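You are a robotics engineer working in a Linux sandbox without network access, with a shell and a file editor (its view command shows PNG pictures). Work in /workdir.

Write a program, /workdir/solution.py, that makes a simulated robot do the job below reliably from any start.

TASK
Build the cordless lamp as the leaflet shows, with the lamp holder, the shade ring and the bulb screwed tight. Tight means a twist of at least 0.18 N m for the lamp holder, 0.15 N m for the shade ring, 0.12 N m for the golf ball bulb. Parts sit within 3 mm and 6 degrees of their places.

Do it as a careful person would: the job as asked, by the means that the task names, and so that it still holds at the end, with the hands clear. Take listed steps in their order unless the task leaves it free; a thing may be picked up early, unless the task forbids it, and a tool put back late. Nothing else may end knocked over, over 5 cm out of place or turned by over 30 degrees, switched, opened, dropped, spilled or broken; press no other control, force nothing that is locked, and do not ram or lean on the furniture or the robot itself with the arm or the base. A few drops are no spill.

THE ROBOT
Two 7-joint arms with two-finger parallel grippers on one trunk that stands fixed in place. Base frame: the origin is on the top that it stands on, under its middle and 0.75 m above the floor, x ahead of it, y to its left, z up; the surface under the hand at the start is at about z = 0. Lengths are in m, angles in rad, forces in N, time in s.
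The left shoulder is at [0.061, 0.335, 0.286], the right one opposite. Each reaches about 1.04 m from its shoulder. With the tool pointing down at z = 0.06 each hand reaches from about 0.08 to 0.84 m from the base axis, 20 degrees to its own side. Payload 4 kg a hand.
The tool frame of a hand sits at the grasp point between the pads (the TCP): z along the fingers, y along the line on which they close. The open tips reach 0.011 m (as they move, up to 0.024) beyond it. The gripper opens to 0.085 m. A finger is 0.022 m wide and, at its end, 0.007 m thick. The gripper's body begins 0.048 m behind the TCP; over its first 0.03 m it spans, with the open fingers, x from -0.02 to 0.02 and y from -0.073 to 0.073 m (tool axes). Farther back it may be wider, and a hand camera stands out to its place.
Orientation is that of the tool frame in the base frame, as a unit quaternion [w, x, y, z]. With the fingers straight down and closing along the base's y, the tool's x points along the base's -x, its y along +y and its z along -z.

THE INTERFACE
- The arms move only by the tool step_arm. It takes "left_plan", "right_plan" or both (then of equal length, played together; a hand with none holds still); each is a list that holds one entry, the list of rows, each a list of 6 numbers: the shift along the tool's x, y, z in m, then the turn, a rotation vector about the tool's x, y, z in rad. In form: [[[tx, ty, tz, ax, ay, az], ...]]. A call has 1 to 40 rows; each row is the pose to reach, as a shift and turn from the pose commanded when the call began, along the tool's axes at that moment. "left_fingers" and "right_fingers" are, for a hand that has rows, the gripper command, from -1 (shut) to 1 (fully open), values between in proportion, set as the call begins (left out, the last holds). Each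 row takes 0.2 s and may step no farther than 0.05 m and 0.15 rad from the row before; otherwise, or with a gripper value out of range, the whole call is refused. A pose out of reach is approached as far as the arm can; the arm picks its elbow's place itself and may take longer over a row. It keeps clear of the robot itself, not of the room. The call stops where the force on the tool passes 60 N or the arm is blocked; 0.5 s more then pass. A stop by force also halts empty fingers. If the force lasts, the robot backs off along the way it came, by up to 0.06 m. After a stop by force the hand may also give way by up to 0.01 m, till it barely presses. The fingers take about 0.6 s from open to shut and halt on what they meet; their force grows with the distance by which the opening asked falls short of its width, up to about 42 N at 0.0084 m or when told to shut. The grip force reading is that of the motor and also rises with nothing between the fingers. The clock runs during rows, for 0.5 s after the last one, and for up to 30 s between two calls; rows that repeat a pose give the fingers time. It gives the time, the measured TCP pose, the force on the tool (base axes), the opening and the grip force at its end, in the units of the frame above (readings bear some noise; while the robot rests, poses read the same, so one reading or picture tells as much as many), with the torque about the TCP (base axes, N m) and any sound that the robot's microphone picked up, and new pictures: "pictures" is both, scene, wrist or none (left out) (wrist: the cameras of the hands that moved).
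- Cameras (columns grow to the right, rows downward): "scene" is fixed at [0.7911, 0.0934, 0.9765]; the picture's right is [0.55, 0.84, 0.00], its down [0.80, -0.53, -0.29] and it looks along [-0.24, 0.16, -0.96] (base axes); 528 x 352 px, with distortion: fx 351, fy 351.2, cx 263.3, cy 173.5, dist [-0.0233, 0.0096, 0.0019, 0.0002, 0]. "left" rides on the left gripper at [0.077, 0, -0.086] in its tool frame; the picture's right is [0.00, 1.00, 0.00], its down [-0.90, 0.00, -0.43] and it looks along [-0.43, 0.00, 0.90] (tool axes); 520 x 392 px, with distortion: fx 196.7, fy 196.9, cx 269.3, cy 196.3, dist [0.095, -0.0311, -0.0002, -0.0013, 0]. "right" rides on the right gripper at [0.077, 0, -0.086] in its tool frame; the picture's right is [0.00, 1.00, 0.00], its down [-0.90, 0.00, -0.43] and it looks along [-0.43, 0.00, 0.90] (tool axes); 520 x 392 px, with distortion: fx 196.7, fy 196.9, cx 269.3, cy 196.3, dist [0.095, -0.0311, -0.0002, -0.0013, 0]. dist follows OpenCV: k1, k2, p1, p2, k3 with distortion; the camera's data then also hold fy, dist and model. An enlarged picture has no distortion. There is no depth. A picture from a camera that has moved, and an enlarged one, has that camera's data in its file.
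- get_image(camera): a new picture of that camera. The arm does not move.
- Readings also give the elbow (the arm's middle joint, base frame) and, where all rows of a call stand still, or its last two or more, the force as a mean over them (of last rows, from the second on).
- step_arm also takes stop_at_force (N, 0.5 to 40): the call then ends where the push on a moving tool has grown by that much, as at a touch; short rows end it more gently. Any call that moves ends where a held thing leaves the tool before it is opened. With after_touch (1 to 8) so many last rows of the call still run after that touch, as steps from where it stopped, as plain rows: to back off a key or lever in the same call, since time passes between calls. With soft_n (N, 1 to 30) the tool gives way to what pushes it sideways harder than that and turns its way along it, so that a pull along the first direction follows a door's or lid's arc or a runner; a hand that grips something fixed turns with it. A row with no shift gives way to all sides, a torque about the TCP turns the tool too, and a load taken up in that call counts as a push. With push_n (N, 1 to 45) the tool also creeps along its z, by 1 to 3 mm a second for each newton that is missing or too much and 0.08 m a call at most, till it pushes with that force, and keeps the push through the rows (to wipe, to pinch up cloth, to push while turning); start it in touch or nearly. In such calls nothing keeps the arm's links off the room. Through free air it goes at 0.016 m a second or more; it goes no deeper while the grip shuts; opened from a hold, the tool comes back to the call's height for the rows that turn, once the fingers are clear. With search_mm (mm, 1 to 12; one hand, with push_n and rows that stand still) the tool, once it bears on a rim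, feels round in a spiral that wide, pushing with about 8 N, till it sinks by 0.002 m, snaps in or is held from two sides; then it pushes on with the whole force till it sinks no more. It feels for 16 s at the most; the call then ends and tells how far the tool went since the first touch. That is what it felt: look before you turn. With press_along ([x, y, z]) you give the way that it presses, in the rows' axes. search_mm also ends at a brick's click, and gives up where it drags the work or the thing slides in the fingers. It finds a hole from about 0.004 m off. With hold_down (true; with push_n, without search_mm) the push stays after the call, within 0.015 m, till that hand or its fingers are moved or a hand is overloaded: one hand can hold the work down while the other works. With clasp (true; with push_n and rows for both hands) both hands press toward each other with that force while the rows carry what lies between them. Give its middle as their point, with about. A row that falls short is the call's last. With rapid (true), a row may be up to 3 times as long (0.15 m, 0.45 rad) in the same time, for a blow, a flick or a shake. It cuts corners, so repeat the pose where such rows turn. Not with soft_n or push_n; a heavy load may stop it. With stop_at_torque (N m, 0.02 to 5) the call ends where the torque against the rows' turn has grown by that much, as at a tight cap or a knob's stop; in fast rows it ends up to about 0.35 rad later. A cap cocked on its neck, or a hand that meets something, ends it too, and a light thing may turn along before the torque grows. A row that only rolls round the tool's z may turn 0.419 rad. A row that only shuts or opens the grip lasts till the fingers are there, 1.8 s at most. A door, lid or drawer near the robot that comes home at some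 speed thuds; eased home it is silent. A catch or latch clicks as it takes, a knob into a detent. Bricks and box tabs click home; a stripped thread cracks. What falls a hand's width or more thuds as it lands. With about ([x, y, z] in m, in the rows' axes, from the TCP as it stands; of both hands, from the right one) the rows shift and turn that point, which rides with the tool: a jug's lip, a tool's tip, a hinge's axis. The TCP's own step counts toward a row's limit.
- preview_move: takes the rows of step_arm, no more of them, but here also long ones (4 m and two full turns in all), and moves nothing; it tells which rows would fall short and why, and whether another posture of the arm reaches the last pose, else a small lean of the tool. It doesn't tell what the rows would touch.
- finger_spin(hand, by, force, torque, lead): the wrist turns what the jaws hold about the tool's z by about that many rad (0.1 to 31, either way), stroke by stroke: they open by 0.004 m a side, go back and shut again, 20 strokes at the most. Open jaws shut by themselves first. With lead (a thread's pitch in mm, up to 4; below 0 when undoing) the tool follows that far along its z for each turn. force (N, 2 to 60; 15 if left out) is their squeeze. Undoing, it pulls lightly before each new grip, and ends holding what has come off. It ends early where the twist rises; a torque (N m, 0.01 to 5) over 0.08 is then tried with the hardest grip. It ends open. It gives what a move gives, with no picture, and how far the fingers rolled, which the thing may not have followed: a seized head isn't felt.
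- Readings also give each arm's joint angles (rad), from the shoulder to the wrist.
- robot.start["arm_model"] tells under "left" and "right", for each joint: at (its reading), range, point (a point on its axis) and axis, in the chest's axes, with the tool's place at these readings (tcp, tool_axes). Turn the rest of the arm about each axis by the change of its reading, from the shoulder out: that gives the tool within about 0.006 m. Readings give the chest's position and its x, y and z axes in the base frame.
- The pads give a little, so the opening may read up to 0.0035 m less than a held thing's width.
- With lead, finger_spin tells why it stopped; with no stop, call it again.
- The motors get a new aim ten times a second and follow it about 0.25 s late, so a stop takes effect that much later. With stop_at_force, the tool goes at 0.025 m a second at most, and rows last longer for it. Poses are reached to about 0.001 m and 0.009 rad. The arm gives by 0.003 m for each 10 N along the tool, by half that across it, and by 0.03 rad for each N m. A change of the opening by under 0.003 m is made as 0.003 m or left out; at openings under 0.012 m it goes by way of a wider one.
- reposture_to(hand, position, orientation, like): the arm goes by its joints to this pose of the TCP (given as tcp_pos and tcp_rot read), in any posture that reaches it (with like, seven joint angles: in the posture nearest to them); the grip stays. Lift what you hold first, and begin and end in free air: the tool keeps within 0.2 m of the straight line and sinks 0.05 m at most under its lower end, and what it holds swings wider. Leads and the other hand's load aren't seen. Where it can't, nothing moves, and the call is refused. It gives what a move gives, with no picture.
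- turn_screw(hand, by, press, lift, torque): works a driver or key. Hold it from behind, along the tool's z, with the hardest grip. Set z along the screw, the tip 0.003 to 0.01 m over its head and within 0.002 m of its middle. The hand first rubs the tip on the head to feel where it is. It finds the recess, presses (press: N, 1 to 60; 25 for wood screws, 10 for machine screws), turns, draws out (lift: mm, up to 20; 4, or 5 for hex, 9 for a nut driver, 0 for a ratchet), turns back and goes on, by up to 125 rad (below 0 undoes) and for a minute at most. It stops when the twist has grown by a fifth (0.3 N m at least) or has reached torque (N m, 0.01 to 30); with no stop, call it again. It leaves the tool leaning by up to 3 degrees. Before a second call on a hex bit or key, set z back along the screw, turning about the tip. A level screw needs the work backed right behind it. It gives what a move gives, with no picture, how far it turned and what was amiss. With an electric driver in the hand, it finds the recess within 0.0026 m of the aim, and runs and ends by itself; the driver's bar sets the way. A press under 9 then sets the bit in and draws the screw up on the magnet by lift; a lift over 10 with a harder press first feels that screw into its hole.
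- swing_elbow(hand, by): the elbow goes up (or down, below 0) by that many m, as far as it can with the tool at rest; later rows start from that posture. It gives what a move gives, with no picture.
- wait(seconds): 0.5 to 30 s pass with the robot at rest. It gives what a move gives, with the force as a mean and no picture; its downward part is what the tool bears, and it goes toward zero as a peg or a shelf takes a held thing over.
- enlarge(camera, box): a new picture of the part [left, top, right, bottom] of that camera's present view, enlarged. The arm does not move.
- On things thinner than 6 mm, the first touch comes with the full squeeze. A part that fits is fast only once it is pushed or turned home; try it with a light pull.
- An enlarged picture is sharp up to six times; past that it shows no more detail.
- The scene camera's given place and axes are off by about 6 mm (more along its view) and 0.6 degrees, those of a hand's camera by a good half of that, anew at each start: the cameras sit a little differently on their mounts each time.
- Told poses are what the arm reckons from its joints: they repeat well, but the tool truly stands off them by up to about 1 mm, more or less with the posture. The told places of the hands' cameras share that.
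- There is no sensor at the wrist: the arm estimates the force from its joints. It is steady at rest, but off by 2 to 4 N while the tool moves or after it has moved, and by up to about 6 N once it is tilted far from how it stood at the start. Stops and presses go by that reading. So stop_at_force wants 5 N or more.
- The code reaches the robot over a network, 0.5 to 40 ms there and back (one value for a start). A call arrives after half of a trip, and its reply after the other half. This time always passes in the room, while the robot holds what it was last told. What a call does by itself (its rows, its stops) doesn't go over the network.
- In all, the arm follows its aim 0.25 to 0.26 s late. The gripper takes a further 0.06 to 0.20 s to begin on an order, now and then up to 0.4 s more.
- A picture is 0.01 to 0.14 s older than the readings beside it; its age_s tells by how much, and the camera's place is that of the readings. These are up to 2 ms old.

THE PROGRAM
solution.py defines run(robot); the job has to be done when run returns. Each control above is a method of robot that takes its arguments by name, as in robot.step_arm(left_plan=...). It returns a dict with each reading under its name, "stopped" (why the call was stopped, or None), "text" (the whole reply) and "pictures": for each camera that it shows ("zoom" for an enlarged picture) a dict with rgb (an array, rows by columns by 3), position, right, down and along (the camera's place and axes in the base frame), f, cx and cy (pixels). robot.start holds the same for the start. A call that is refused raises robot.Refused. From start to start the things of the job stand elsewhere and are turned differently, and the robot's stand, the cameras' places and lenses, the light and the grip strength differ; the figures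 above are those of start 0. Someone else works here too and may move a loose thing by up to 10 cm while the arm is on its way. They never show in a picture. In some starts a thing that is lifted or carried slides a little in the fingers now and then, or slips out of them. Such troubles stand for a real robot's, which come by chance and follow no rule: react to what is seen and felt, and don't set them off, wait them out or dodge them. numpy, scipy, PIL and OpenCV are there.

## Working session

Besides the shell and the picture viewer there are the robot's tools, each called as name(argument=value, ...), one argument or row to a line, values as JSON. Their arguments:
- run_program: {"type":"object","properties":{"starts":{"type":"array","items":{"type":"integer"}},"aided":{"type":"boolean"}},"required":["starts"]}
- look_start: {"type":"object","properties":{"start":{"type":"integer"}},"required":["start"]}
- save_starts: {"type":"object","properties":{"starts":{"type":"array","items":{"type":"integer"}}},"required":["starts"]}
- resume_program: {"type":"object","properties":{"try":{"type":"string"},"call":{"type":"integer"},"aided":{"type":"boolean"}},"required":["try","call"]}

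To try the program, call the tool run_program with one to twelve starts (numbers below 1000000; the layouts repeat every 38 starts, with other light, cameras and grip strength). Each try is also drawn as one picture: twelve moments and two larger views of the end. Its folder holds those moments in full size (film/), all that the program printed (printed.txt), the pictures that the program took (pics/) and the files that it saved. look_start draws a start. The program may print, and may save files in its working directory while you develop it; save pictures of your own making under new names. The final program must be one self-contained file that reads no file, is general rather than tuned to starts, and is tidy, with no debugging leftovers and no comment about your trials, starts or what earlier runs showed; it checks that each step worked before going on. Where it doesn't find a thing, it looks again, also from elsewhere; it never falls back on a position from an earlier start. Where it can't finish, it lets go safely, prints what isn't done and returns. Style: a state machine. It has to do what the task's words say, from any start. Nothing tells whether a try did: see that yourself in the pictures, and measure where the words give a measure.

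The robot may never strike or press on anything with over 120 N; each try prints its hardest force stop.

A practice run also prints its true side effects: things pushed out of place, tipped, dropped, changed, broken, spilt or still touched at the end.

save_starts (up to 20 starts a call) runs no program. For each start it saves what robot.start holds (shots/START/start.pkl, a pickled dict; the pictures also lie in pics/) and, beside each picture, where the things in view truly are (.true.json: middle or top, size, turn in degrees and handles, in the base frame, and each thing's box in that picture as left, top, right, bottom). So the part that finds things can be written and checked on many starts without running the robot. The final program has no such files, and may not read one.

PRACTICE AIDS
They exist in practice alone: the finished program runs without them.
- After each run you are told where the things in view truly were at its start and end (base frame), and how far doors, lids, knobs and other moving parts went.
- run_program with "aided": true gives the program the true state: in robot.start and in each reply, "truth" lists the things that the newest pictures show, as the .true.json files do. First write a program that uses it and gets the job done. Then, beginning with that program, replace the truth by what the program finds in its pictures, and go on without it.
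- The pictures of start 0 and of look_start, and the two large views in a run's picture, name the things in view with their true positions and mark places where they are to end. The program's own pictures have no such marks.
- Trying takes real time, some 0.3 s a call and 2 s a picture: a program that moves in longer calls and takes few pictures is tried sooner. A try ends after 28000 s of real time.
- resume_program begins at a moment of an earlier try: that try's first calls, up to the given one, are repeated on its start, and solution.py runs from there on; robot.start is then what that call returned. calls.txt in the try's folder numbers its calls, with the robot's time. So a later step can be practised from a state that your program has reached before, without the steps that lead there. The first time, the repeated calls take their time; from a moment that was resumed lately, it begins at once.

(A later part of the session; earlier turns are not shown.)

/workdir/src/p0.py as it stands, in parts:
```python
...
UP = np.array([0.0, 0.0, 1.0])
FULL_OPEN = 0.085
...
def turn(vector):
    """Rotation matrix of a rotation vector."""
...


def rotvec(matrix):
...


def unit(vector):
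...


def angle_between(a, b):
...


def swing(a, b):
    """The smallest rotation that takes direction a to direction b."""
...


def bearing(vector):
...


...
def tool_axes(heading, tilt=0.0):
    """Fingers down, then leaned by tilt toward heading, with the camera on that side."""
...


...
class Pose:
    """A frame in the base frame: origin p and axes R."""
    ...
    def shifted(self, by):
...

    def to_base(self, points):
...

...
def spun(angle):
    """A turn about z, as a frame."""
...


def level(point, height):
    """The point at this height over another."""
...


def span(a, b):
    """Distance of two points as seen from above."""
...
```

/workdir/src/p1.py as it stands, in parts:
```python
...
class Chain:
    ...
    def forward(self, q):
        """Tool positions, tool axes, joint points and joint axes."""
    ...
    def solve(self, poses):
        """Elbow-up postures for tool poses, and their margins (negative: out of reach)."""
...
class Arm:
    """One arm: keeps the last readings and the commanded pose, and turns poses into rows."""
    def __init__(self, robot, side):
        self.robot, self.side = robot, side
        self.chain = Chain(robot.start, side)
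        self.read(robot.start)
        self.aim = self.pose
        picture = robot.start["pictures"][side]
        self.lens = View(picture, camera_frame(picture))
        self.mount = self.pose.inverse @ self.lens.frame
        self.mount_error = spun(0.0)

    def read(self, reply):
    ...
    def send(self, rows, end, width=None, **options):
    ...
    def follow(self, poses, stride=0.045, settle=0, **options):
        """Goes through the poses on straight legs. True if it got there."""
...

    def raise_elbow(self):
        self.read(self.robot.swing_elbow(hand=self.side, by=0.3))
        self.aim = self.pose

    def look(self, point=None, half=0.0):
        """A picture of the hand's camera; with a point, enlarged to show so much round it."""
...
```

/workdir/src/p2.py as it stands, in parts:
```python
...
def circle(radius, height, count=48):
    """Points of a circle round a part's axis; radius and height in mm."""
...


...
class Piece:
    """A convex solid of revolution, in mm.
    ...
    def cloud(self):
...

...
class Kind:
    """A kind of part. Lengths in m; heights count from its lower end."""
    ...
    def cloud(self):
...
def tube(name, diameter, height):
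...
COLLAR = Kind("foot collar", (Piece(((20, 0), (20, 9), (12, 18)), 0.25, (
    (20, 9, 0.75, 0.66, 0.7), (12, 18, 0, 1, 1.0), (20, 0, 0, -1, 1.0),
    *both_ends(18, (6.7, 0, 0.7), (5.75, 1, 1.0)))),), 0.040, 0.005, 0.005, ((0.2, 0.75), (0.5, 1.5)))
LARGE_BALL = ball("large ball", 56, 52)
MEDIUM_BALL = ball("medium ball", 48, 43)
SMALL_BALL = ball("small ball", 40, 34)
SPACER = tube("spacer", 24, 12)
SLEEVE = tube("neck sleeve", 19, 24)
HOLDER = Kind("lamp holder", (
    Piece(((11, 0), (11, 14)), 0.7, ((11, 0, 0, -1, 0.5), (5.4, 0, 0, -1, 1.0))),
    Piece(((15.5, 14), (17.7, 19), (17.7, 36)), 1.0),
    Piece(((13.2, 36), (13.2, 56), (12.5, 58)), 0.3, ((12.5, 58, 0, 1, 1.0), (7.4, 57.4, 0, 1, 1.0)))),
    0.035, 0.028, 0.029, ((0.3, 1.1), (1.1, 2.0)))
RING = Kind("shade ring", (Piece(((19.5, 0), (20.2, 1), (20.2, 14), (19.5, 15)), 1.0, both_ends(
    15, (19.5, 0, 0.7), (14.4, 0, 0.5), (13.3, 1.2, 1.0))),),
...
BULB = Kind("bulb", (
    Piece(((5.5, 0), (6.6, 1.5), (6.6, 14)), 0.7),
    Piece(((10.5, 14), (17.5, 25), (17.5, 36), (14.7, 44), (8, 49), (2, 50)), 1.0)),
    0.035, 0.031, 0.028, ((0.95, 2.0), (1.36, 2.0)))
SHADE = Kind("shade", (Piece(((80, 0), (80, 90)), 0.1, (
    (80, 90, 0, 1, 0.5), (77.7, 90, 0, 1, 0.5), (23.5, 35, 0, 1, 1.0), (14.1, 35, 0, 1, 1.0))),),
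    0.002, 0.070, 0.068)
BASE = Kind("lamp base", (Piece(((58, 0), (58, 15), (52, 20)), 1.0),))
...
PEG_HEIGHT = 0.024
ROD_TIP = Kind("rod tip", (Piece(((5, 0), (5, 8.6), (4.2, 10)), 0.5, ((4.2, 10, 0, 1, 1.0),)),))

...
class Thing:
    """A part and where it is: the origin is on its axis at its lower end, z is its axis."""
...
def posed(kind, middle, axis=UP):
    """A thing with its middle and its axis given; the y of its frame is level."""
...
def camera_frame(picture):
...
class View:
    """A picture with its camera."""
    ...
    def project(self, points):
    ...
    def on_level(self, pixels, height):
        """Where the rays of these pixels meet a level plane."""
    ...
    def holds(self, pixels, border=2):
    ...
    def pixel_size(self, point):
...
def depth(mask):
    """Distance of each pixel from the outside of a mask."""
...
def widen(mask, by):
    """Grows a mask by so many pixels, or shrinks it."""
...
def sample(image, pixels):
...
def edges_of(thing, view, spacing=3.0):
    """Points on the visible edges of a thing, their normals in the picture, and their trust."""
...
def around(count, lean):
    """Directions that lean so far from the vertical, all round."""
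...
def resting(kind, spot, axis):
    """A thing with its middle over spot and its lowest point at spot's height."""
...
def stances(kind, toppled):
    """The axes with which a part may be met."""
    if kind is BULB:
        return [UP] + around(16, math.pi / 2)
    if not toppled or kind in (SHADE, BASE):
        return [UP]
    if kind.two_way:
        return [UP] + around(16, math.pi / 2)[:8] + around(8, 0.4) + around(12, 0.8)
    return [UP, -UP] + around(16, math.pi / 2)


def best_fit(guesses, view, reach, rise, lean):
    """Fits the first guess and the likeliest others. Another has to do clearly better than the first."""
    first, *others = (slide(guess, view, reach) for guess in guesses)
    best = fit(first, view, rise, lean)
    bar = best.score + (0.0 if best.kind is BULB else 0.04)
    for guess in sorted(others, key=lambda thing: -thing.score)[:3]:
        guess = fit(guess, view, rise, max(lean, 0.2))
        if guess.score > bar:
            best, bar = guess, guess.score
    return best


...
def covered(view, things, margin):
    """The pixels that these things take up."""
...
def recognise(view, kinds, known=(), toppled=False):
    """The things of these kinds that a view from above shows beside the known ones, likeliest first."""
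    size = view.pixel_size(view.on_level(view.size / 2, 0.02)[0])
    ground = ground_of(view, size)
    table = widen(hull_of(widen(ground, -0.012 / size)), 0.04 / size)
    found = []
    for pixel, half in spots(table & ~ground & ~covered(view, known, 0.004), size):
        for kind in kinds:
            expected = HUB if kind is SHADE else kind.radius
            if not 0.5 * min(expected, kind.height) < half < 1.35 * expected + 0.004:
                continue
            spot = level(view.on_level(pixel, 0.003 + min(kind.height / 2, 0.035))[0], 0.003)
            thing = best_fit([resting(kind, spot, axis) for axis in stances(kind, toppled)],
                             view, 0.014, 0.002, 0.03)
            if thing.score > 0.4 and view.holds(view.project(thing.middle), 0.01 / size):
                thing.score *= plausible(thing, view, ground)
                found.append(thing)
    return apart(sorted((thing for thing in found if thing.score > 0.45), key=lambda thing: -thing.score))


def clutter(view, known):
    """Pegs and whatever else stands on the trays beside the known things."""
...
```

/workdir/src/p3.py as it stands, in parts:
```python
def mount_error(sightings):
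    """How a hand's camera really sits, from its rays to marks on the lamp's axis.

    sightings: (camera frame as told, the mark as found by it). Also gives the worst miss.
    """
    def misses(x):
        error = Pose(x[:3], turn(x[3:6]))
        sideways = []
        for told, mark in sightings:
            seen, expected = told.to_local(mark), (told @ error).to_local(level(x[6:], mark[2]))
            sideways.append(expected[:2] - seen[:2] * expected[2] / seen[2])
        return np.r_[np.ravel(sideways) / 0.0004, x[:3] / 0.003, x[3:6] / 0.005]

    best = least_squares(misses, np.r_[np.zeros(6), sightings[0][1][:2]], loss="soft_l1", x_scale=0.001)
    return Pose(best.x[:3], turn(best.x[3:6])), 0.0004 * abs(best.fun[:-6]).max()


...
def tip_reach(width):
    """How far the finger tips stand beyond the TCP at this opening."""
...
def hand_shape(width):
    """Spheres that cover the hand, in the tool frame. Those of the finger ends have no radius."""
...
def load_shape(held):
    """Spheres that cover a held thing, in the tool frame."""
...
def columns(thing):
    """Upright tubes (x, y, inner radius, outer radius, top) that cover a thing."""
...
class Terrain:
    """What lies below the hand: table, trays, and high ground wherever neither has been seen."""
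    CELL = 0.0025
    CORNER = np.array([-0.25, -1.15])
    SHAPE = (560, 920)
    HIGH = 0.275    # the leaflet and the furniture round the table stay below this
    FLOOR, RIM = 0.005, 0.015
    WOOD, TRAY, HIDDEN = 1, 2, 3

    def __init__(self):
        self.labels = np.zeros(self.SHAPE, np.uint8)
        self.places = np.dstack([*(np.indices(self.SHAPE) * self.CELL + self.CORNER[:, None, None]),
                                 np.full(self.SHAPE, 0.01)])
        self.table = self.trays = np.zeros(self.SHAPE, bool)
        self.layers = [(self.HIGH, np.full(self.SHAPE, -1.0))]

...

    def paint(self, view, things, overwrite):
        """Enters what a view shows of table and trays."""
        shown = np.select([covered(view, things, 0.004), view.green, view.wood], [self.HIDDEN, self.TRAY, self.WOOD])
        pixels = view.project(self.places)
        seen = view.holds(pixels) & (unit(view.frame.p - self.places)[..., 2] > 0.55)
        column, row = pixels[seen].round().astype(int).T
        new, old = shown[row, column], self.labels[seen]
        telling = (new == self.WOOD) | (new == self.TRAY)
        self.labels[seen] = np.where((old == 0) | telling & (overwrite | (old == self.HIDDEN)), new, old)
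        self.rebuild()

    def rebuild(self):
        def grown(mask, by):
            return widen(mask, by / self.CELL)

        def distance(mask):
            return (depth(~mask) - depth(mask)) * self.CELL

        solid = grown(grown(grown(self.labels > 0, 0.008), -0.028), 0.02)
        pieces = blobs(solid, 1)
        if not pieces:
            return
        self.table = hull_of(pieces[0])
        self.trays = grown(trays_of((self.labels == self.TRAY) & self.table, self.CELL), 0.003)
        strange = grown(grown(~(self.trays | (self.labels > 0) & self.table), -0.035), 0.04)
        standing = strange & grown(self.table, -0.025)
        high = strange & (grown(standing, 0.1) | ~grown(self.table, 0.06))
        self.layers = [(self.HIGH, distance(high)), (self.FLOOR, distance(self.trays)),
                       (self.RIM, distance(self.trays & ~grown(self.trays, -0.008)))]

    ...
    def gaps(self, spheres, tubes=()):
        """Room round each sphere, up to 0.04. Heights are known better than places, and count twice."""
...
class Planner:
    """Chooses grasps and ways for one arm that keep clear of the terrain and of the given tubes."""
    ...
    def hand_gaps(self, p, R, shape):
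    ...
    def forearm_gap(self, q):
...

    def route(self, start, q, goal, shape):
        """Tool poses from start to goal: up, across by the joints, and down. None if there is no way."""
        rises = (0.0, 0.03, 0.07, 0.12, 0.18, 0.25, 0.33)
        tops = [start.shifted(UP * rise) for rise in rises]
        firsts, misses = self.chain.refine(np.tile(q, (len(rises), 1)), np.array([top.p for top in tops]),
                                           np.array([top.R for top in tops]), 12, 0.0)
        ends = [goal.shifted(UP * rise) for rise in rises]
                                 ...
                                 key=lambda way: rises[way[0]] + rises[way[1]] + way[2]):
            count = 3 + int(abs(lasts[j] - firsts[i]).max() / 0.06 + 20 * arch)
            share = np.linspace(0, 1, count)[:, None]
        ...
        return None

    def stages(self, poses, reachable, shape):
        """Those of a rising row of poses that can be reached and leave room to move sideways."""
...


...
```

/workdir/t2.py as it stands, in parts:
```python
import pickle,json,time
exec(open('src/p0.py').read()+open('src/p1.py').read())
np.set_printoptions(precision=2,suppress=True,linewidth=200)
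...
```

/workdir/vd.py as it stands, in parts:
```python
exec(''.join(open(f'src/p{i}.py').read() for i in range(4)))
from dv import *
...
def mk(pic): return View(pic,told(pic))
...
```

View /workdir/v/a.png

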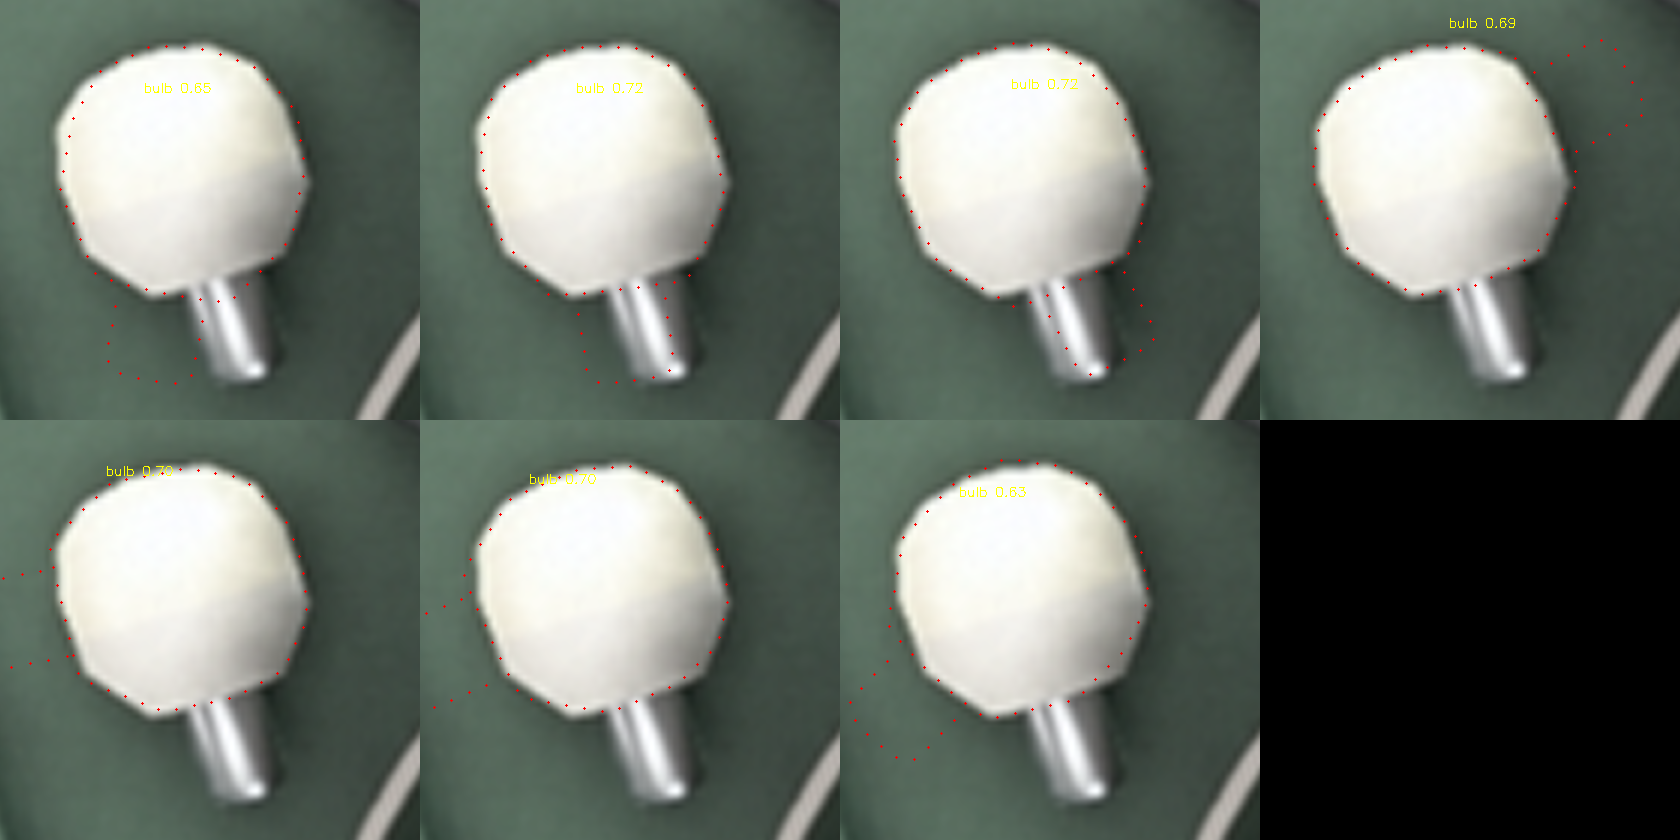

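```bash
cd /workdir && python3 - <<'E'
s=open('src/p2.py').read()
s=s.replace("return [UP] + around(16, math.pi / 2)\n    if not toppled","return [UP] + around(40, math.pi / 2)\n    if not toppled")
s=s.replace("[UP] + around(16, math.pi / 2)[:8] + around(8, 0.4)","[UP] + around(24, math.pi / 2)[:12] + around(8, 0.4)").replace("[UP, -UP] + around(16, math.pi / 2)","[UP, -UP] + around(24, math.pi / 2)")
s=s.replace('''def best_fit(guesses, view, reach, rise, lean):
    """Fits the first guess and the likeliest others. Another has to do clearly better than the first."""''','''def best_fit(guesses, view, reach, rise, lean, lead=0.04):
    """Fits the first guess and the likeliest others, which have to beat its score by lead."""''')
s=s.replace("bar = best.score + (0.0 if best.kind is BULB else 0.04)","bar = best.score + lead")
s=s.replace("view, 0.014, 0.002, 0.03)","view, 0.014, 0.002, 0.03, -0.1 if kind is BULB else 0.04)")
s=s.replace('''ROD_TIP = Kind(''','''ROD = Kind("rod", (Piece(((5, 0), (5, 208)), 1.0),))
TOUCH_DOT = Kind("touch dot", (Piece(((8, 0), (8, 6)), 1.0),))
ROD_TIP = Kind(''')
s+='''

def darkest_dot(view, base):
    """Where the touch dot lies on the base, and how dark it is against its surroundings."""
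    places = base.pose.to_base(circle(39, 20, 180))[:, None]
    dot = sample(view.light, view.project(places + circle(3.5, 0, 8))).mean(1)
    beside = np.percentile(sample(view.light, view.project(places + circle(9, 0, 16))), 15, axis=1)
    best = (dot / (beside + 1)).argmin()
    return places[best, 0], dot[best] / (beside[best] + 1)
'''
open('src/p2.py','w').write(s)

s=open('src/p3.py').read()
s=s.replace('''    HIGH = 0.275    # the leaflet and the furniture round the table stay below this
''','''    HIGH = 0.275    # the leaflet and the furniture round the table stay below this
    LOOSE = 0.1     # and so do loose parts below this
''')
s=s.replace('''        self.table = self.trays = np.zeros(self.SHAPE, bool)
''','''        self.table, self.trays, self.scanned, self.pending = np.zeros((4, *self.SHAPE), bool)
''')
a=s.index("    def paint("); b=s.index("    def rebuild(")
s=s[:a]+'''    def paint(self, view, things, sharp):
        """Enters what a view shows of table and trays. Only a sharp view overrules earlier ones."""
        shown = np.select([covered(view, things, 0.004), view.green, view.wood],
                          [self.HIDDEN, self.TRAY if sharp else self.HIDDEN, self.WOOD])
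        pixels = view.project(self.places)
        seen = view.holds(pixels) & (unit(view.frame.p - self.places)[..., 2] > 0.55)
        column, row = pixels[seen].round().astype(int).T
        new, old = shown[row, column], self.labels[seen]
        telling = (new == self.WOOD) | (new == self.TRAY)
        self.labels[seen] = np.where((old == 0) | telling & (sharp | (old == self.HIDDEN)), new, old)
        if sharp:
            inner = widen(seen, -0.03 / self.CELL)
            self.scanned |= inner
            self.pending &= ~inner
        self.rebuild()

    def within(self, spot, radius):
        return np.linalg.norm(self.places[..., :2] - spot[:2], axis=2) < radius

    def next_pending(self):
        """The spot round which most of the table still wants a look, or None."""
        wanted = self.pending & self.table & (self.layers[0][1] > 0.01)
        weight = cv2.GaussianBlur(cv2.resize(wanted.astype(np.float32), None, fx=0.25, fy=0.25), (0, 0), 9)
        if weight.max() < 0.05:
            return None
        spot = self.places[::4, ::4][np.unravel_index(weight.argmax(), weight.shape)]
        self.pending &= ~self.within(spot, 0.1)
        return spot

'''+s[b:]
s=s.replace('''        self.layers = [(self.HIGH, distance(high)), (self.FLOOR, distance(self.trays)),
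                       (self.RIM, distance(self.trays & ~grown(self.trays, -0.008)))]''','''        self.layers = [(self.HIGH, distance(high)), (self.LOOSE, distance(~self.scanned)),
                       (self.RIM, distance(self.trays & ~grown(self.trays, -0.008))),
                       (self.FLOOR, distance(self.trays))]''')
s=s.replace('''            return (depth(~mask) - depth(mask)) * self.CELL''','''            return np.clip((depth(~mask) - depth(mask)) * self.CELL, -1.0, 1.0)''')
a=s.index("            count = 3 + int("); b=s.index("    def stages(")
s=s[:a]+'''            share = np.linspace(0, 1, 3 + int(abs(lasts[j] - firsts[i]).max() / 0.03 + 40 * arch))[:, None]
            path = firsts[i] + share * (lasts[j] - firsts[i])
            path += arch * np.sin(math.pi * share) * [0, -1, 0, 0, 0, 0.5, 0]
            p, R = self.chain.forward(path)[:2]
            if (self.chain.margin(path[1:]).min() > -0.05 and self.forearm_gap(path).min() > 0.02
                    and self.hand_gaps(p, R, shape).min() > 0.025):
                rows = np.maximum(np.linalg.norm(np.diff(p, axis=0), axis=1) / 0.032,
                                  np.linalg.norm(rotvec(R[1:] @ R[:-1].transpose(0, 2, 1)), axis=1) / 0.105)
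                marks = np.flatnonzero(np.diff(np.floor(np.cumsum(rows)))) + 1
                return [tops[i]] * 2 + [Pose(p[k], R[k]) for k in marks] + [ends[j]] * 2 + [goal]
        return None

'''+s[b:]
s=s.replace('''    def route(self''','''    def viewpoint(self, mount, point, distance, slants):
        """A tool pose whose camera looks at a point from so far, at the first slant that can be reached."""
        outward = bearing(point - self.chain.shoulder)
        poses = []
        for slant, aside in product(slants, (0.0, 0.8, -0.8, 1.6, -1.6)):
            axes = tool_axes(outward + aside, slant + 0.14)
            poses.append(Pose(point - tool_axes(outward + aside, slant)[:, 2] * distance - axes @ mount.p, axes))
        room = self.hand_gaps(np.array([pose.p for pose in poses]), np.array([pose.R for pose in poses]),
                              hand_shape(FULL_OPEN)).min(1)
        sound = np.flatnonzero((self.chain.solve(poses)[1] > 0.2) & (room > 0.03))
        return poses[sound[0]] if len(sound) else None

    def free_spots(self, kind, near):
        """Places on the table with room for a part and the fingers, the handiest first."""
        terrain = self.terrain
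        spots = terrain.places[::16, ::16][widen(terrain.table, -0.06 / terrain.CELL)[::16, ::16]]
        spots = np.array([level(spot, terrain.height(spot)) for spot in spots])
        radius = max(kind.radius, kind.height / 2) + 0.025
        room = terrain.gaps(np.column_stack([spots + UP * (radius + 0.003), np.full(len(spots), radius)]), self.tubes)
        return sorted(spots[room > 0.002], key=lambda spot: abs(span(spot, self.chain.shoulder) - 0.52)
                      + 0.3 * span(spot, near))

    def route(self''')
open('src/p3.py','w').write(s)
s=open('src/p1.py').read()
s=s.replace('''    def raise_elbow(self):
        self.read(self.robot.swing_elbow(hand=self.side, by=0.3))
        self.aim = self.pose
''','''    def straighten(self):
        """Brings the elbow back up if it has drifted aside."""
        q, margin = self.chain.solve([self.pose])
        elbows = self.chain.forward(np.vstack([q, self.q]))[2][:, 3]
        if margin[0] > 0 and np.linalg.norm(elbows[0] - elbows[1]) > 0.1:
            self.read(self.robot.swing_elbow(hand=self.side, by=0.3))
            self.aim = self.pose

    def roll(self, angle, stride, pitch=0.0, **options):
        """Turns the tool about its z, going along it as a thread would. True if it ran to its end."""
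        count = math.ceil(abs(angle) / stride)
        rows = [[0.0, 0.0, float(pitch * a / (2 * math.pi)), 0.0, 0.0, float(a)]
                for a in np.arange(1, count + 1) * angle / count]
        return self.send(rows, self.aim @ Pose(np.array(rows[-1][:3]), turn(rows[-1][3:])), **options)
''')
open('src/p1.py','w').write(s)
E
cat > src/p4.py <<'E'


# ----------------------------------------------------------------- the job

@dataclass(frozen=True)
class Step:
    """One picture of the leaflet. The heights are those of the part's lower end."""
    kind: Kind
    seat: float          # where it belongs
    meets: float = 0.228  # where it first meets the lamp
    thread: float = 0.0  # how far it is screwed down
    pitch: float = 0.0
    twist: float = 0.0   # N m at which it counts as tight
    tilt: float = math.radians(50)  # of the hand; leaning, it passes the rod

    @property
    def lands(self):
        return self.seat + self.thread


STEPS = (
    Step(COLLAR, 0.020), Step(LARGE_BALL, 0.038), Step(SPACER, 0.090), Step(MEDIUM_BALL, 0.102),
    Step(SPACER, 0.145), Step(SMALL_BALL, 0.157), Step(SLEEVE, 0.191),
    Step(HOLDER, 0.215, 0.228, 0.006, 0.0015, 0.18, 0.0),
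    Step(SHADE, 0.217, 0.240, tilt=0.0),
    Step(RING, 0.2527, 0.273, 0.0065, 0.002, 0.15, 0.0),
    Step(BULB, 0.257, 0.273, 0.007, 0.0028, 0.12, 0.0))


class State(Enum):
    PARK = auto()
    FIND_LAMP = auto()
    CALIBRATE = auto()
    SURVEY = auto()
    FIND = auto()
    GRASP = auto()
    SET_DOWN = auto()
    ALIGN = auto()
    LOWER = auto()
    SCREW = auto()
    CHECK = auto()
    RECOVER = auto()
    FINISH = auto()
    GIVE_UP = auto()
    END = auto()


class Job:
    """The state machine. Each state is the method of its name, and returns the next state."""
    MOST_VISITS = 9  # to one state during one step

    def __init__(self, robot):
        self.robot = robot
        self.arms = [Arm(robot, side) for side in ("left", "right")]
        self.arm = self.arms[0]
        self.terrain = Terrain()
        self.axis = None      # the foot of the lamp's axis
        self.dot = None       # the touch dot, from the axis
        self.done = 0         # steps that are finished
        self.loose = []       # things on the table
        self.target = None    # the part to take next
        self.held = None      # the part in the hand, in the tool frame
        self.toppled = False  # whether parts may have fallen over
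        self.visits = Counter()

    def run(self):
        state = State.PARK
        while state is not State.END:
            self.visits[self.done, state] += 1
            if self.visits[self.done, state] > self.MOST_VISITS:
                state = State.GIVE_UP
            try:
                state = getattr(self, state.name.lower())()
            except self.robot.Refused as refusal:
                print("Refused:", refusal)
                state = State.END if state in (State.GIVE_UP, State.FINISH) else State.RECOVER

    # What is known

    @property
    def step(self):
        return STEPS[self.done]

    def on_lamp(self, kind, height):
        return Thing(kind, spun(0.0).shifted(level(self.axis, height)))

    def lamp(self):
        """The lamp as far as it is built."""
        if self.axis is None:
            return []
        dot = [] if self.dot is None else [posed(TOUCH_DOT, level(self.axis + self.dot, 0.023))]
        return [self.on_lamp(BASE, 0.0), self.on_lamp(ROD, BASE.height), *dot,
                *(self.on_lamp(step.kind, step.seat) for step in STEPS[:self.done])]

    def planner(self, *more, arm=None):
        feet = [(*each.chain.shoulder[:2], -1.0, 0.07, 0.36) for each in self.arms]
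        tubes = [tube for thing in [*self.lamp(), *self.loose, *more] for tube in columns(thing)]
        return Planner((arm or self.arm).chain, self.terrain, feet + tubes)

    def likeliest(self, things):
        return max((thing for thing in things if thing.kind is self.step.kind and thing.score > 0.55),
                   key=lambda thing: thing.score, default=None)

    def carried(self):
        """The held part in the base frame."""
        return Thing(self.held.kind, self.arm.pose @ self.held.pose)

    def holding(self):
        return self.held is not None and self.grips(self.held.kind)

    def grips(self, kind):
        """Whether the fingers have halted at the width of such a part."""
        if kind is SHADE:
            return 0.0003 < self.arm.width < 0.006
        return -0.0042 < self.arm.width - kind.width < 0.003

    def placement(self, planner, grip):
        step = self.step
        return planner.placement(self.on_lamp(step.kind, step.lands), grip, step.meets + 0.015 - step.lands)

    def plan_grasp(self, thing, planner):
        """A grasp with which the part can be fitted; its merit is -inf if there is none."""
        return planner.grasp(thing, self.step.tilt, lambda grip: self.placement(planner, grip).merit)

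    # Moving

    def travel(self, goal, arm=None, beside=()):
        """Goes to a pose through free air. True if it got there."""
        arm = arm or self.arm
        if goal is None:
            return False
        shape = hand_shape(round(max(arm.width, 0.0), 3))
        if self.held is not None:
            shape = np.vstack([shape, load_shape(self.held)])
        for _ in range(2):
            way = self.planner(*beside, arm=arm).route(arm.pose, arm.q, goal, shape)
            if way is None:
                return False
            arm.aim = arm.pose
            if not arm.follow(way, settle=1) and arm.stopped:
                return False
            arm.straighten()
            if np.linalg.norm(arm.pose.p - goal.p) < 0.005:
                return True
        return False

    def feel_to(self, goal, stride):
        """Goes to a pose, so far each row, unless it touches something. True if it got there."""
        return self.arm.follow([goal], stride, stop_at_force=7)

    def close_on(self, kind):
        self.arm.grip(max(kind.width - (0.006 if kind is BULB else 0.01), 0.0), 4)
        return self.grips(kind)

    def let_go(self, kind):
        """Opens the fingers a little and draws the hand straight up."""
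        self.arm.grip(kind.width + (0.02 if kind is SHADE else 0.008), 3)
        self.held = None
        self.arm.follow([self.arm.aim.shifted(UP * 0.04)], 0.012)

    def rest(self, arm):
        """Takes an arm out to its own side."""
        heading = math.copysign(1.0, arm.chain.shoulder[1])
        place = level(arm.chain.shoulder, 0.4) + 0.36 * turn(UP * heading)[:, 0]
        return self.travel(Pose(place, tool_axes(heading)), arm)

    # Looking

    def view_from_above(self, spot):
        slants = (0.0, 0.15, -0.15, 0.3, -0.3, 0.45, -0.45, 0.6)
        goal = self.planner().viewpoint(self.arm.mount, level(spot, 0.0), 0.48, slants)
        return self.travel(goal) and self.arm.grip(FULL_OPEN, 1)

    def scan(self, spot, half):
        """Looks at the table round a spot, and notes what stands there now. Gives the parts that it saw."""
        if not self.view_from_above(spot):
            return []
        view = self.arm.look(level(spot, 0.01), half)
        kept = [thing for thing in self.loose if not view.holds(view.project(thing.cloud()), -3).all()]
        known = self.lamp() + kept
        parts = recognise(view, list(dict.fromkeys(step.kind for step in STEPS[self.done:])), known, self.toppled)
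        self.terrain.paint(view, known + parts, sharp=True)
        self.terrain.paint(self.arm.look(), known + parts, sharp=False)
        parts = [self.grounded(part, view) for part in parts]
        self.loose = kept + parts + clutter(view, known + parts)
        return parts

    def grounded(self, thing, view):
        """Moves a thing along the line of sight till it rests on the table or the tray."""
        ray = thing.middle - view.frame.p
        drop = self.terrain.height(thing.middle) - thing.cloud()[:, 2].min()
        return Thing(thing.kind, thing.pose.shifted(ray * drop / ray[2]), thing.score)

    def measure(self, thing, reach, rise=0.0002, lean=0.002):
        """A close look at a thing that should be within reach of its expected place."""
        view = self.arm.look(thing.middle, max(thing.kind.radius, thing.kind.height / 2) + reach + 0.008)
        return best_fit([thing], view, reach, rise, lean), view

    def lamp_top(self):
        """The part of the lamp that the next part is fitted over."""
        for step in STEPS[:self.done]:
            if step.kind is HOLDER:
                return self.on_lamp(HOLDER_TOP, step.seat + HOLDER.height - HOLDER_TOP.height)
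        return self.on_lamp(ROD_TIP, BASE.height + ROD.height - ROD_TIP.height)

    def sight(self, heading, tilt):
        """Measures where the lamp's axis is, looking past the held part."""
        mark, axes = self.lamp_top(), tool_axes(heading, tilt)
        ray = tool_axes(heading, 0.6 * tilt)[:, 2]
        shape = np.vstack([hand_shape(self.held.kind.width), load_shape(self.held)])
        lowest = ((shape[:, :3] - self.arm.mount.p) @ axes[2] - shape[:, 3]).min()
        height = max(thing.cloud()[:, 2].max() for thing in self.lamp()) + 0.02 - lowest
        camera = mark.middle + ray * (height - mark.middle[2]) / ray[2]
        if not self.travel(Pose(camera - axes @ self.arm.mount.p, axes)):
            return False
        for reach in (0.012, 0.05):
            seen, _ = self.measure(mark, reach)
            if seen.score > 0.5:
                self.axis = level(seen.middle, 0.0)
                return reach < 0.02 or self.sight(heading, tilt)
        return False

    def inspect(self):
        """Measures how the part sits in the fingers. False if it isn't there."""
        if not self.holding():
            return False
        kind = self.held.kind
        view = self.arm.look(self.carried().middle, max(kind.radius, kind.height / 2) + 0.012)
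        pads = Pose(UP * (tip_reach(kind.width) - 0.009), np.eye(3))
        guesses = [Thing(kind, self.arm.pose @ pads @ Pose(np.zeros(3), turn([0.0, angle, 0.0]))
                         @ pads.inverse @ self.held.pose) for angle in (0.0, -0.15, 0.15, -0.35, 0.35)]
        seen = best_fit(guesses, view, 0.008, 0.0012, 0.03, 0.06)
        if seen.score > 0.35:
            self.held = Thing(kind, self.arm.pose.inverse @ seen.pose, seen.score)
        return True

    # The states

    def park(self):
        if not all(self.rest(arm) for arm in self.arms):
            return State.PARK
        return State.FIND_LAMP

    def find_lamp(self):
        """The lamp stands between the trays; the nearer arm does the work."""
        picture = self.robot.get_image(camera="scene")["pictures"]["scene"]
        scene = View(picture, camera_frame(picture))
        green = np.argwhere(widen(scene.green, -3))[:, ::-1]
        middle = scene.on_level(green if len(green) else scene.size / 2, 0.0).mean(0)
        for shift in [np.zeros(3)] + [0.3 * way for way in around(6, math.pi / 2)]:
            arm = min(self.arms, key=lambda arm: span(arm.chain.shoulder, middle + shift))
            if arm is not self.arm and not self.rest(self.arm):
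                continue
            self.arm = arm
            if self.view_from_above(middle + shift):
                for base in recognise(arm.look(), [BASE]):
                    base, _ = self.measure(self.grounded(base, arm.look()), 0.02)
                    if base.score > 0.6:
                        self.axis = level(base.middle, 0.0)
                        return State.CALIBRATE
        return State.FIND_LAMP

    def calibrate(self):
        """Finds how the hand's camera sits by looking at the lamp from several sides."""
        arm, sightings, dots = self.arm, [], []
        base, tip = self.on_lamp(BASE, 0.0), self.lamp_top()
        outward = bearing(self.axis - arm.chain.shoulder)
        arm.mount_error = spun(0.0)
        for aside, tilt in ((1.9, 0.0), (1.3, 0.87), (0.0, 0.0), (-1.3, 0.87), (-1.9, 0.0)):
            axes = tool_axes(outward + aside, tilt)
            if not self.travel(Pose(tip.middle + UP * 0.08 - axes[:, 2] * 0.011, axes)):
                continue
            seen, view = self.measure(tip, 0.015)
            if seen.score > 0.5:
                sightings.append((view.frame, seen.at(ROD_TIP.height)))
            if tilt == 0:
                seen, view = self.measure(base, 0.015)
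                if seen.score > 0.6:
                    sightings.append((view.frame, seen.at(BASE.height)))
                    dot, darkness = darkest_dot(view, seen)
                    dots.append((darkness, level(dot - seen.middle, 0.0)))
        if len(sightings) < 5:
            return State.FIND_LAMP
        arm.mount_error, self.axis, miss = mount_error(sightings)
        if miss > 0.002:
            return State.CALIBRATE
        self.dot = min(dots, key=lambda dot: dot[0])[1] if dots else None
        self.terrain.pending = self.terrain.within(self.axis, 0.5)
        self.scan(self.axis, 0.19)
        return State.SURVEY

    def survey(self):
        """Looks over the table, piece by piece."""
        while (spot := self.terrain.next_pending()) is not None:
            self.scan(spot, 0.19)
        return State.FIND

    def find(self):
        """Looks afresh for the next part, where it was last seen."""
        known = self.likeliest(self.loose)
        if known is None:
            self.toppled = self.toppled or self.visits[self.done, State.SURVEY] > 1
            self.terrain.pending = self.terrain.within(self.axis, 1.0)
            return State.SURVEY
        self.target = self.likeliest(self.scan(known.middle, 0.15))
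        return State.GRASP if self.target else State.FIND

    def grasp(self):
        arm, target, kind = self.arm, self.target, self.target.kind
        planner = self.planner()
        plan, onward = self.plan_grasp(target, planner), State.ALIGN
        if plan.merit == -np.inf:
            plan, onward = planner.grasp(target, 0.0, lambda grip: 0.0), State.SET_DOWN
        if plan.merit == -np.inf or not self.travel(plan.pose.shifted(UP * planner.HOVER)):
            return State.FIND
        arm.grip(plan.opening, 2)
        upright = target.axis[2] > 0.98 and kind not in BALLS
        seen, _ = self.measure(posed(kind, target.middle) if upright else target, 0.01, 0.0004,
                               0.003 if upright else 0.1)
        if seen.score < 0.45 or span(seen.middle, target.middle) > 0.007:
            return State.FIND
        correction = swing(target.axis, seen.axis)
        pose = Pose(seen.middle + correction @ (plan.pose.p - target.middle), correction @ plan.pose.R)
        arm.aim = arm.pose
        if not (arm.follow([pose.shifted(UP * planner.HOVER)]) and self.feel_to(pose.shifted(UP * 0.01), 0.005)
                and self.feel_to(pose, 0.0025)):
            arm.follow([pose.shifted(UP * planner.HOVER)], 0.012)
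            return State.FIND
        if kind.two_way and seen.axis @ arm.pose.R[:, 2] > 0:
            seen = posed(kind, seen.middle, -seen.axis)
        if not self.close_on(kind):
            self.let_go(kind)
            return State.FIND
        self.held = Thing(kind, arm.pose.inverse @ seen.pose)
        self.loose = [thing for thing in self.loose if thing is not target]
        arm.follow([arm.aim.shifted(UP * 0.035)], 0.007, settle=1)
        return onward if self.inspect() else State.RECOVER

    def put_down(self, suits):
        """Puts the held part on a free spot of the table where it suits."""
        kind, grip, planner = self.held.kind, self.held.pose.inverse, self.planner()
        axes = [UP] * (kind is not BULB) + around(8, math.pi / 2) * (kind is not SHADE)
        for axis, spot in sorted(product(axes, planner.free_spots(kind, self.arm.pose.p)[:10]),
                                 key=lambda choice: choice[0][2] < 0.5):
            thing = resting(kind, spot, axis)
            plan = planner.placement(thing, grip, planner.HOVER)
            if plan.merit > -np.inf and suits(thing) and self.travel(plan.pose.shifted(UP * 0.02)):
                self.feel_to(plan.pose.shifted(UP * -0.004), 0.0015)
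                self.let_go(kind)
                thing.score = 1.0
                self.loose.append(thing)
                return True
            if not self.holding():
                break
        return False

    def set_down(self):
        """Moves a part that can't be fitted from this grip to where it can be taken anew."""
        if self.put_down(lambda thing: self.plan_grasp(thing, self.planner(thing)).merit > -np.inf):
            return State.FIND
        return State.GIVE_UP if self.holding() else State.RECOVER

    def align(self):
        """Brings the part over the lamp, with its axis on the lamp's."""
        arm, step = self.arm, self.step
        plan = self.placement(self.planner(), self.held.pose.inverse)
        if plan.merit == -np.inf:
            return State.SET_DOWN
        tilt = math.asin(plan.pose.R[2, 0])
        if not (self.sight(bearing(plan.pose.R[:, 0]), max(tilt, 0.0))
                and self.travel(self.coaxial(plan.pose, step.meets + 0.015))):
            return State.ALIGN if self.holding() else State.RECOVER
        for _ in range(3):
            if not self.inspect():
                return State.RECOVER
            goal = self.coaxial(arm.pose, step.meets + 0.008)
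            settled = span(goal.p, arm.pose.p) < 0.002 and angle_between(self.carried().axis, UP) < 0.04
            arm.aim = arm.pose
            arm.follow([goal], 0.005, settle=1)
            if settled:
                break
        return State.LOWER

    def coaxial(self, pose, height):
        """The tool pose next to this one that holds the part upright at a height on the lamp's axis."""
        axes = swing(pose.R @ self.held.axis, UP) @ pose.R
        return Pose(level(self.axis, height) - axes @ self.held.pose.p, axes)

    def lower(self):
        """Threads the part on and takes it down till it rests."""
        arm, step = self.arm, self.step
        start = arm.aim

        def at(height, aside=0.0):
            return start.shifted(aside + UP * (height - step.meets - 0.008))

        def height():
            return self.carried().pose.p[2]

        entered = max(step.meets - 0.008, step.lands + 0.002)
        for aside in [np.zeros(3)] + [0.0015 * way for way in around(6, math.pi / 2)]:
            arm.follow([at(step.meets + 0.004, aside)], 0.004)
            if self.feel_to(at(entered, aside), 0.0015) or not self.holding():
                break
            arm.follow([at(step.meets + 0.004, aside)], 0.004)
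        else:
            return State.ALIGN
        for _ in range(4):
            if not self.holding() or height() < step.lands + 0.006:
                break
            self.feel_to(at(step.lands + 0.004, aside / 2), 0.005)
        if not self.holding():
            return State.RECOVER
        self.feel_to(at(step.lands - 0.003, aside / 2), 0.001)
        if height() > step.lands + 0.004:
            arm.follow([at(step.meets + 0.015)], 0.01)
            return State.ALIGN
        self.let_go(step.kind)
        return State.SCREW if step.thread else State.CHECK

    def screw(self):
        """Turns the part home, stroke by stroke, and tightens it."""
        arm, step, kind = self.arm, self.step, self.step.kind
        part = self.on_lamp(kind, step.lands)
        first = bearing(self.axis - arm.chain.shoulder) + STROKE / 2
        grip = spun(first) @ grips(kind, 0.0)[0][1][0]
        if not self.travel((part.pose @ grip).shifted(UP * 0.05), beside=[part]):
            return State.SCREW
        arm.grip(kind.width + 0.01, 2)
        seen, _ = self.measure(part, 0.006)
        if seen.score < 0.4:
            return State.CHECK
        self.axis = level(seen.middle, 0.0)
        full = 2 * math.pi * step.thread / step.pitch
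        turned, seated = 0.0, False
        arm.aim = arm.pose
        pose = self.on_lamp(kind, step.lands).pose @ grip
        arm.follow([pose.shifted(UP * 0.05)])
        self.feel_to(pose, 0.004)
        while not seated and turned < full + 4 * math.pi and self.close_on(kind):
            begun, stroke = arm.aim, 0.0
            while not seated and stroke < STROKE - 0.7:
                far = turned + stroke < full - 2.5
                angle = min(STROKE - 0.6 - stroke, full - 2.0 - turned - stroke if far else 2.0)
                before = arm.aim
                seated = not arm.roll(angle, 0.4 if far else 0.07, step.pitch * (turned + stroke < full),
                                      stop_at_torque=0.2)
                stroke += (rolled(before, arm.aim) - angle + 1.0) % (2 * math.pi) - 2 * math.pi * (
                    (rolled(before, arm.aim) - angle + 1.0) % (2 * math.pi) > 1.3) + angle - 1.0
            turned += stroke
            if seated:
                seated = self.tighten()
            if not seated:
                arm.grip(kind.width + 0.008, 2)
                arm.roll(-stroke, 0.4)
        self.let_go(kind)
        return State.CHECK if seated else State.SCREW

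    def tighten(self):
        """Turns on under a light push till the twist, as it falls away on opening, is ample."""
        arm, kind = self.arm, self.step.kind
        for _ in range(3):
            arm.follow([arm.aim.shifted(UP * -0.001)])
            arm.roll(0.12, 0.04)
            arm.grip(None, 2)
            loaded = arm.moment[2]
            arm.aim = arm.pose
            arm.grip(kind.width + 0.008, 4)
            if loaded - arm.moment[2] > 1.4 * self.step.twist:
                return True
            self.close_on(kind)
        return False

    def check(self):
        """Looks whether the part is at its place on the lamp."""
        step = self.step
        part = self.on_lamp(step.kind, step.seat)
        for slants in ((0.5, 0.35), (-0.3, 0.2)):
            distance = max(0.2, 0.4 - step.seat)
            if self.travel(self.planner(part).viewpoint(self.arm.mount, part.middle, distance, slants), beside=[part]):
                seen, _ = self.measure(part, 0.006)
                if seen.score > 0.35 and span(seen.middle, self.axis) < 0.005:
                    self.done += 1
                    return State.FIND if self.done < len(STEPS) else State.FINISH
        self.toppled = True
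        return State.FIND

    def recover(self):
        """After a part has left the fingers: it is either on the lamp or somewhere on the table."""
        if self.axis is None:
            return State.PARK
        if self.holding():
            return State.ALIGN
        lost_at = self.carried().middle if self.held else self.arm.pose.p
        self.let_go(self.step.kind)
        self.toppled = True
        if span(lost_at, self.axis) < 0.02:
            return State.SCREW if self.step.thread else State.CHECK
        self.scan(lost_at, 0.19)
        return State.FIND

    def finish(self):
        self.rest(self.arm)
        print("The lamp is built.")
        return State.END

    def give_up(self):
        print("Not done:", ", ".join(step.kind.name for step in STEPS[self.done:]))
        if self.holding():
            self.put_down(lambda thing: True)
        self.rest(self.arm)
        return State.END


def run(robot):
    Job(robot).run()
E
python3 - <<'E'
s=open('/workdir/src/p4.py').read()
s=s.replace('''            begun, stroke = arm.aim, 0.0
''','''            stroke = 0.0
''')
a=s.index("                before = arm.aim\n"); b=s.index("            turned += stroke")
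s=s[:a]+'''                goal = arm.aim @ spun(angle)
                seated = not arm.roll(angle, 0.4 if far else 0.07, step.pitch * (turned + stroke < full),
                                      stop_at_torque=0.2)
                short = (bearing((arm.aim.inverse @ goal).R[:, 0]) + 1.0) % (2 * math.pi) - 1.0
                stroke += angle - short
'''+s[b:]
s=s.replace('''

class State(Enum):''','''STROKE = 4.6  # rad that the wrist can turn a part with one grip


class State(Enum):''')
open('/workdir/src/p4.py','w').write(s)
s=open('/workdir/src/p2.py').read()
s=s.replace('''SPACER = tube(''','''BALLS = (LARGE_BALL, MEDIUM_BALL, SMALL_BALL)
SPACER = tube(''')
s=s.replace('''RING = Kind(''','''HOLDER_TOP = Kind("holder's top", (
    Piece(((13.2, 0), (13.2, 2), (12.5, 4)), 0.3, ((12.5, 4, 0, 1, 1.0), (7.4, 3.4, 0, 1, 1.0))),))
RING = Kind(''')
open('/workdir/src/p2.py','w').write(s)
s=open('/workdir/src/p3.py').read()
s=s.replace("Also gives the worst miss.","Also gives the axis and the worst miss.").replace("return Pose(best.x[:3], turn(best.x[3:6])), 0.0004","return Pose(best.x[:3], turn(best.x[3:6])), level(best.x[6:], 0.0), 0.0004")
open('/workdir/src/p3.py','w').write(s)
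E
cat > dev.py <<'E'


# ======== development harness (never part of the final program)
import pickle, time, traceback, copy
np.set_printoptions(precision=3, suppress=True, linewidth=220)
LOGF = None
TRUTH = {}
T0 = time.time()
NOW = [0.0, 0, 0]
NAMES = {'foot collar':'foot collar','large ball':'large crystal ball','medium ball':'medium crystal ball','small ball':'small crystal ball','spacer':'spacer','neck sleeve':'neck sleeve','lamp holder':'lamp holder','shade ring':'shade ring','bulb':'golf ball bulb','shade':'drum shade','lamp base':'lamp base','rod tip':'lamp base',"holder's top":'lamp holder'}
def log(*a):
    print(f'[{NOW[0]:6.1f} r{time.time()-T0:5.0f} c{NOW[1]}]', *a, file=LOGF, flush=True)
def mm(v): return np.round(np.asarray(v)*1000,1)
class Spy:
    def __init__(s, robot): s.r = robot; s.start = robot.start; s.Refused = robot.Refused
    def __getattr__(s, name):
        f = getattr(s.r, name)
        def call(**k):
            r = f(**k); NOW[1] += 1
            if 'time_s' in r: NOW[0] = r['time_s']
            if r.get('pictures'): NOW[2] += 1; TRUTH['now'] = r.get('truth') or []
            if name not in ('get_image', 'enlarge'):
                side = k.get('hand') or ('left' if 'left_plan' in k else 'right')
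                rows = k.get(side + '_plan', [[]])[0]
                odd = [l for l in r['text'].split('\n') if any(w in l for w in ('reach', 'sound', 'thud', 'click', 'crack', 'short'))]
                log('    ', name[:5], len(rows), {a[-7:]: round(b, 3) for a, b in k.items() if isinstance(b, (int, float))}, 'p', mm(r[side+'_tcp_pos']), 'F', np.round(r[side+'_contact_force'],1), 'Mz', r[side+'_moment'][2], 'w', round(r[side+'_grip_width']*1000,1), r[side+'_grasp_force'], 'q', np.round(r[side+'_joint angles'],1), r['stopped'] or '', *odd)
            return r
        return call
def versus(t):
    c = [x for x in TRUTH.get('now', []) if x['name'] == NAMES.get(t.kind.name)]
    if not c: return 'at %s' % mm(t.middle)
    x = min(c, key=lambda x: np.linalg.norm(t.middle - x['centre']))
    return 'at %s err %s tilt %.1f/%s' % (mm(t.middle), mm(t.middle - x['centre']), math.degrees(angle_between(t.axis, UP)), x.get('tilt'))
def shot(view, things, tag):
    im = view.rgb.copy()
    for t in things:
        if t.kind.name == 'peg':
            cv2.circle(im, tuple(view.project(t.middle).round().astype(int).tolist()), int(t.kind.radius / view.pixel_size(t.middle)), (0, 255, 255), 1); continue
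        P, n, w = edges_of(t, view)
        for u, ww in zip(view.project(P), w): cv2.circle(im, tuple(int(round(v)) for v in u), 0, (255, 0, 0) if ww > .6 else (0, 0, 255), -1)
        u = view.project(t.middle); cv2.putText(im, f'{t.kind.name[:9]} {t.score:.2f}', (int(np.clip(u[0]-30, 0, 400)), int(np.clip(u[1]-t.kind.radius/view.pixel_size(t.middle)-4, 26, 380))), 0, 0.45, (255, 255, 0), 1)
    cv2.putText(im, f'{NOW[1]} {tag}', (3, 12), 0, 0.45, (0, 255, 255), 1)
    cv2.imwrite(f'o{NOW[1]:04d}_{tag}.jpg', im[..., ::-1], [cv2.IMWRITE_JPEG_QUALITY, 88])
REC = []
def wrapf(name, after):
    f = globals()[name]
    def g(*a, **k):
        r = f(*a, **k); after(r, *a, **k); return r
    globals()[name] = g
def wrapm(cls, name, before=None, after=None):
    f = getattr(cls, name)
    def g(self, *a, **k):
        if before: before(self, *a, **k)
        r = f(self, *a, **k)
        if after: after(self, r, *a, **k)
        return r
    setattr(cls, name, g)
def plain(t): return (t.kind.name, t.pose.p, t.pose.R, t.score, t.kind.radius)
def keepview(view, tag, **more):
    REC.append(dict(call=NOW[1], tag=tag, frame=(view.frame.p, view.frame.R), truth=TRUTH.get('now'), f=view.focal, c=view.centre, png=cv2.imencode('.png', view.rgb)[1], **more))
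DEPTH = [0]
_rec = recognise
def recognise(view, kinds, known=(), toppled=False):
    DEPTH[0] += 1; r = _rec(view, kinds, known, toppled); DEPTH[0] -= 1
    for t in r: log('  saw', t.kind.name, round(t.score, 2), versus(t))
    shot(view, r + (clutter(view, list(known) + r) if len(kinds) != 1 or kinds[0] is not BASE else []), 'scan'); keepview(view, 'scan', known=[plain(t) for t in known], found=[plain(t) for t in r], kinds=[k.name for k in kinds]); return r
def _bf(r, guesses, view, *a, **k):
    if not DEPTH[0]:
        log('  fit', r.kind.name, round(r.score, 2), 'moved', mm(r.middle - guesses[0].middle), versus(r)); shot(view, [r], 'fit'); keepview(view, 'fit', guess=plain(guesses[0]), found=[plain(r)], args=a)
wrapf('best_fit', _bf)
wrapf('mount_error', lambda r, s: log('  mount', len(s), mm(r[0].p), mm(rotvec(r[0].R)), 'axis', mm(r[1]), 'miss', mm(r[2])))
def describe(g): return 'merit %.2f head %.0f tilt %.0f open %.0f p %s' % (g.merit, math.degrees(bearing(g.pose.R[:, 0])), math.degrees(math.asin(np.clip(g.pose.R[2, 0], -1, 1))), g.opening * 1000, mm(g.pose.p))
wrapm(Planner, 'grasp', after=lambda s, r, *a: log('  grasp', describe(r)))
wrapm(Job, 'travel', after=lambda s, r, goal, *a, **k: r or log('  TRAVEL FAILED', goal and mm(goal.p)))
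wrapm(Job, 'inspect', after=lambda s, r: log('  held', r, s.held and (mm(s.held.pose.p), s.held.axis)))
def snapshot(job):
    d = {k: v for k, v in job.__dict__.items() if k in ('axis', 'dot', 'done', 'toppled')}
    d.update(side=job.arm.side, err=(job.arm.mount_error.p, job.arm.mount_error.R), mount=(job.arm.mount.p, job.arm.mount.R), loose=[plain(t) for t in job.loose], target=job.target and plain(job.target), held=job.held and plain(job.held), q=job.arm.q, pose=(job.arm.pose.p, job.arm.pose.R),
             labels=cv2.imencode('.png', job.terrain.labels)[1], scanned=cv2.imencode('.png', job.terrain.scanned.astype(np.uint8))[1])
    return d
SNAP = []
def entering(name):
    def f(job):
        log('STATE', name, STEPS[min(job.done, len(STEPS) - 1)].kind.name, job.done); SNAP.append(dict(snapshot(job), state=name, call=NOW[1]))
        if job.done >= STOP_AFTER and name not in ('finish', 'give_up'): raise StopIteration
    return f
for _s in State:
    if _s is not State.END: wrapm(Job, _s.name.lower(), before=entering(_s.name.lower()))
def run(robot):
    global LOGF
    LOGF = open('log.txt', 'w')
    job = Job(Spy(robot))
    try: job.run()
    except StopIteration: pass
    except Exception: log(traceback.format_exc()); print(traceback.format_exc()[-600:])
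    pickle.dump(dict(rec=REC, snap=SNAP, start={k: v for k, v in robot.start.items() if k != 'pictures'}), open('dev.pkl', 'wb'))
    print('done', job.done, 'sim', NOW[0], 'real', round(time.time() - T0), 'again', {f'{d}:{s.name}': n for (d, s), n in job.visits.items() if n > 1 or s.name in ('RECOVER', 'SET_DOWN')})
E
cat > mk.sh <<'E'
#!/bin/sh
# mk.sh [stop_after]: development build; mk.sh final: plain build
cd /workdir
cat src/p0.py src/p1.py src/p2.py src/p3.py src/p4.py > solution.py
if [ "$1" != final ]; then cat dev.py >> solution.py; echo "STOP_AFTER = ${1:-99}" >> solution.py; fi
python3 -m py_compile solution.py && wc -l solution.py
E
chmod +x mk.sh; sed -i 's/for i in range(4)/for i in range(5)/' vd.py; ./mk.sh 2; python3 -m pyflakes solution.py 2>/dev/null | head
```

```text
1651 solution.py
```

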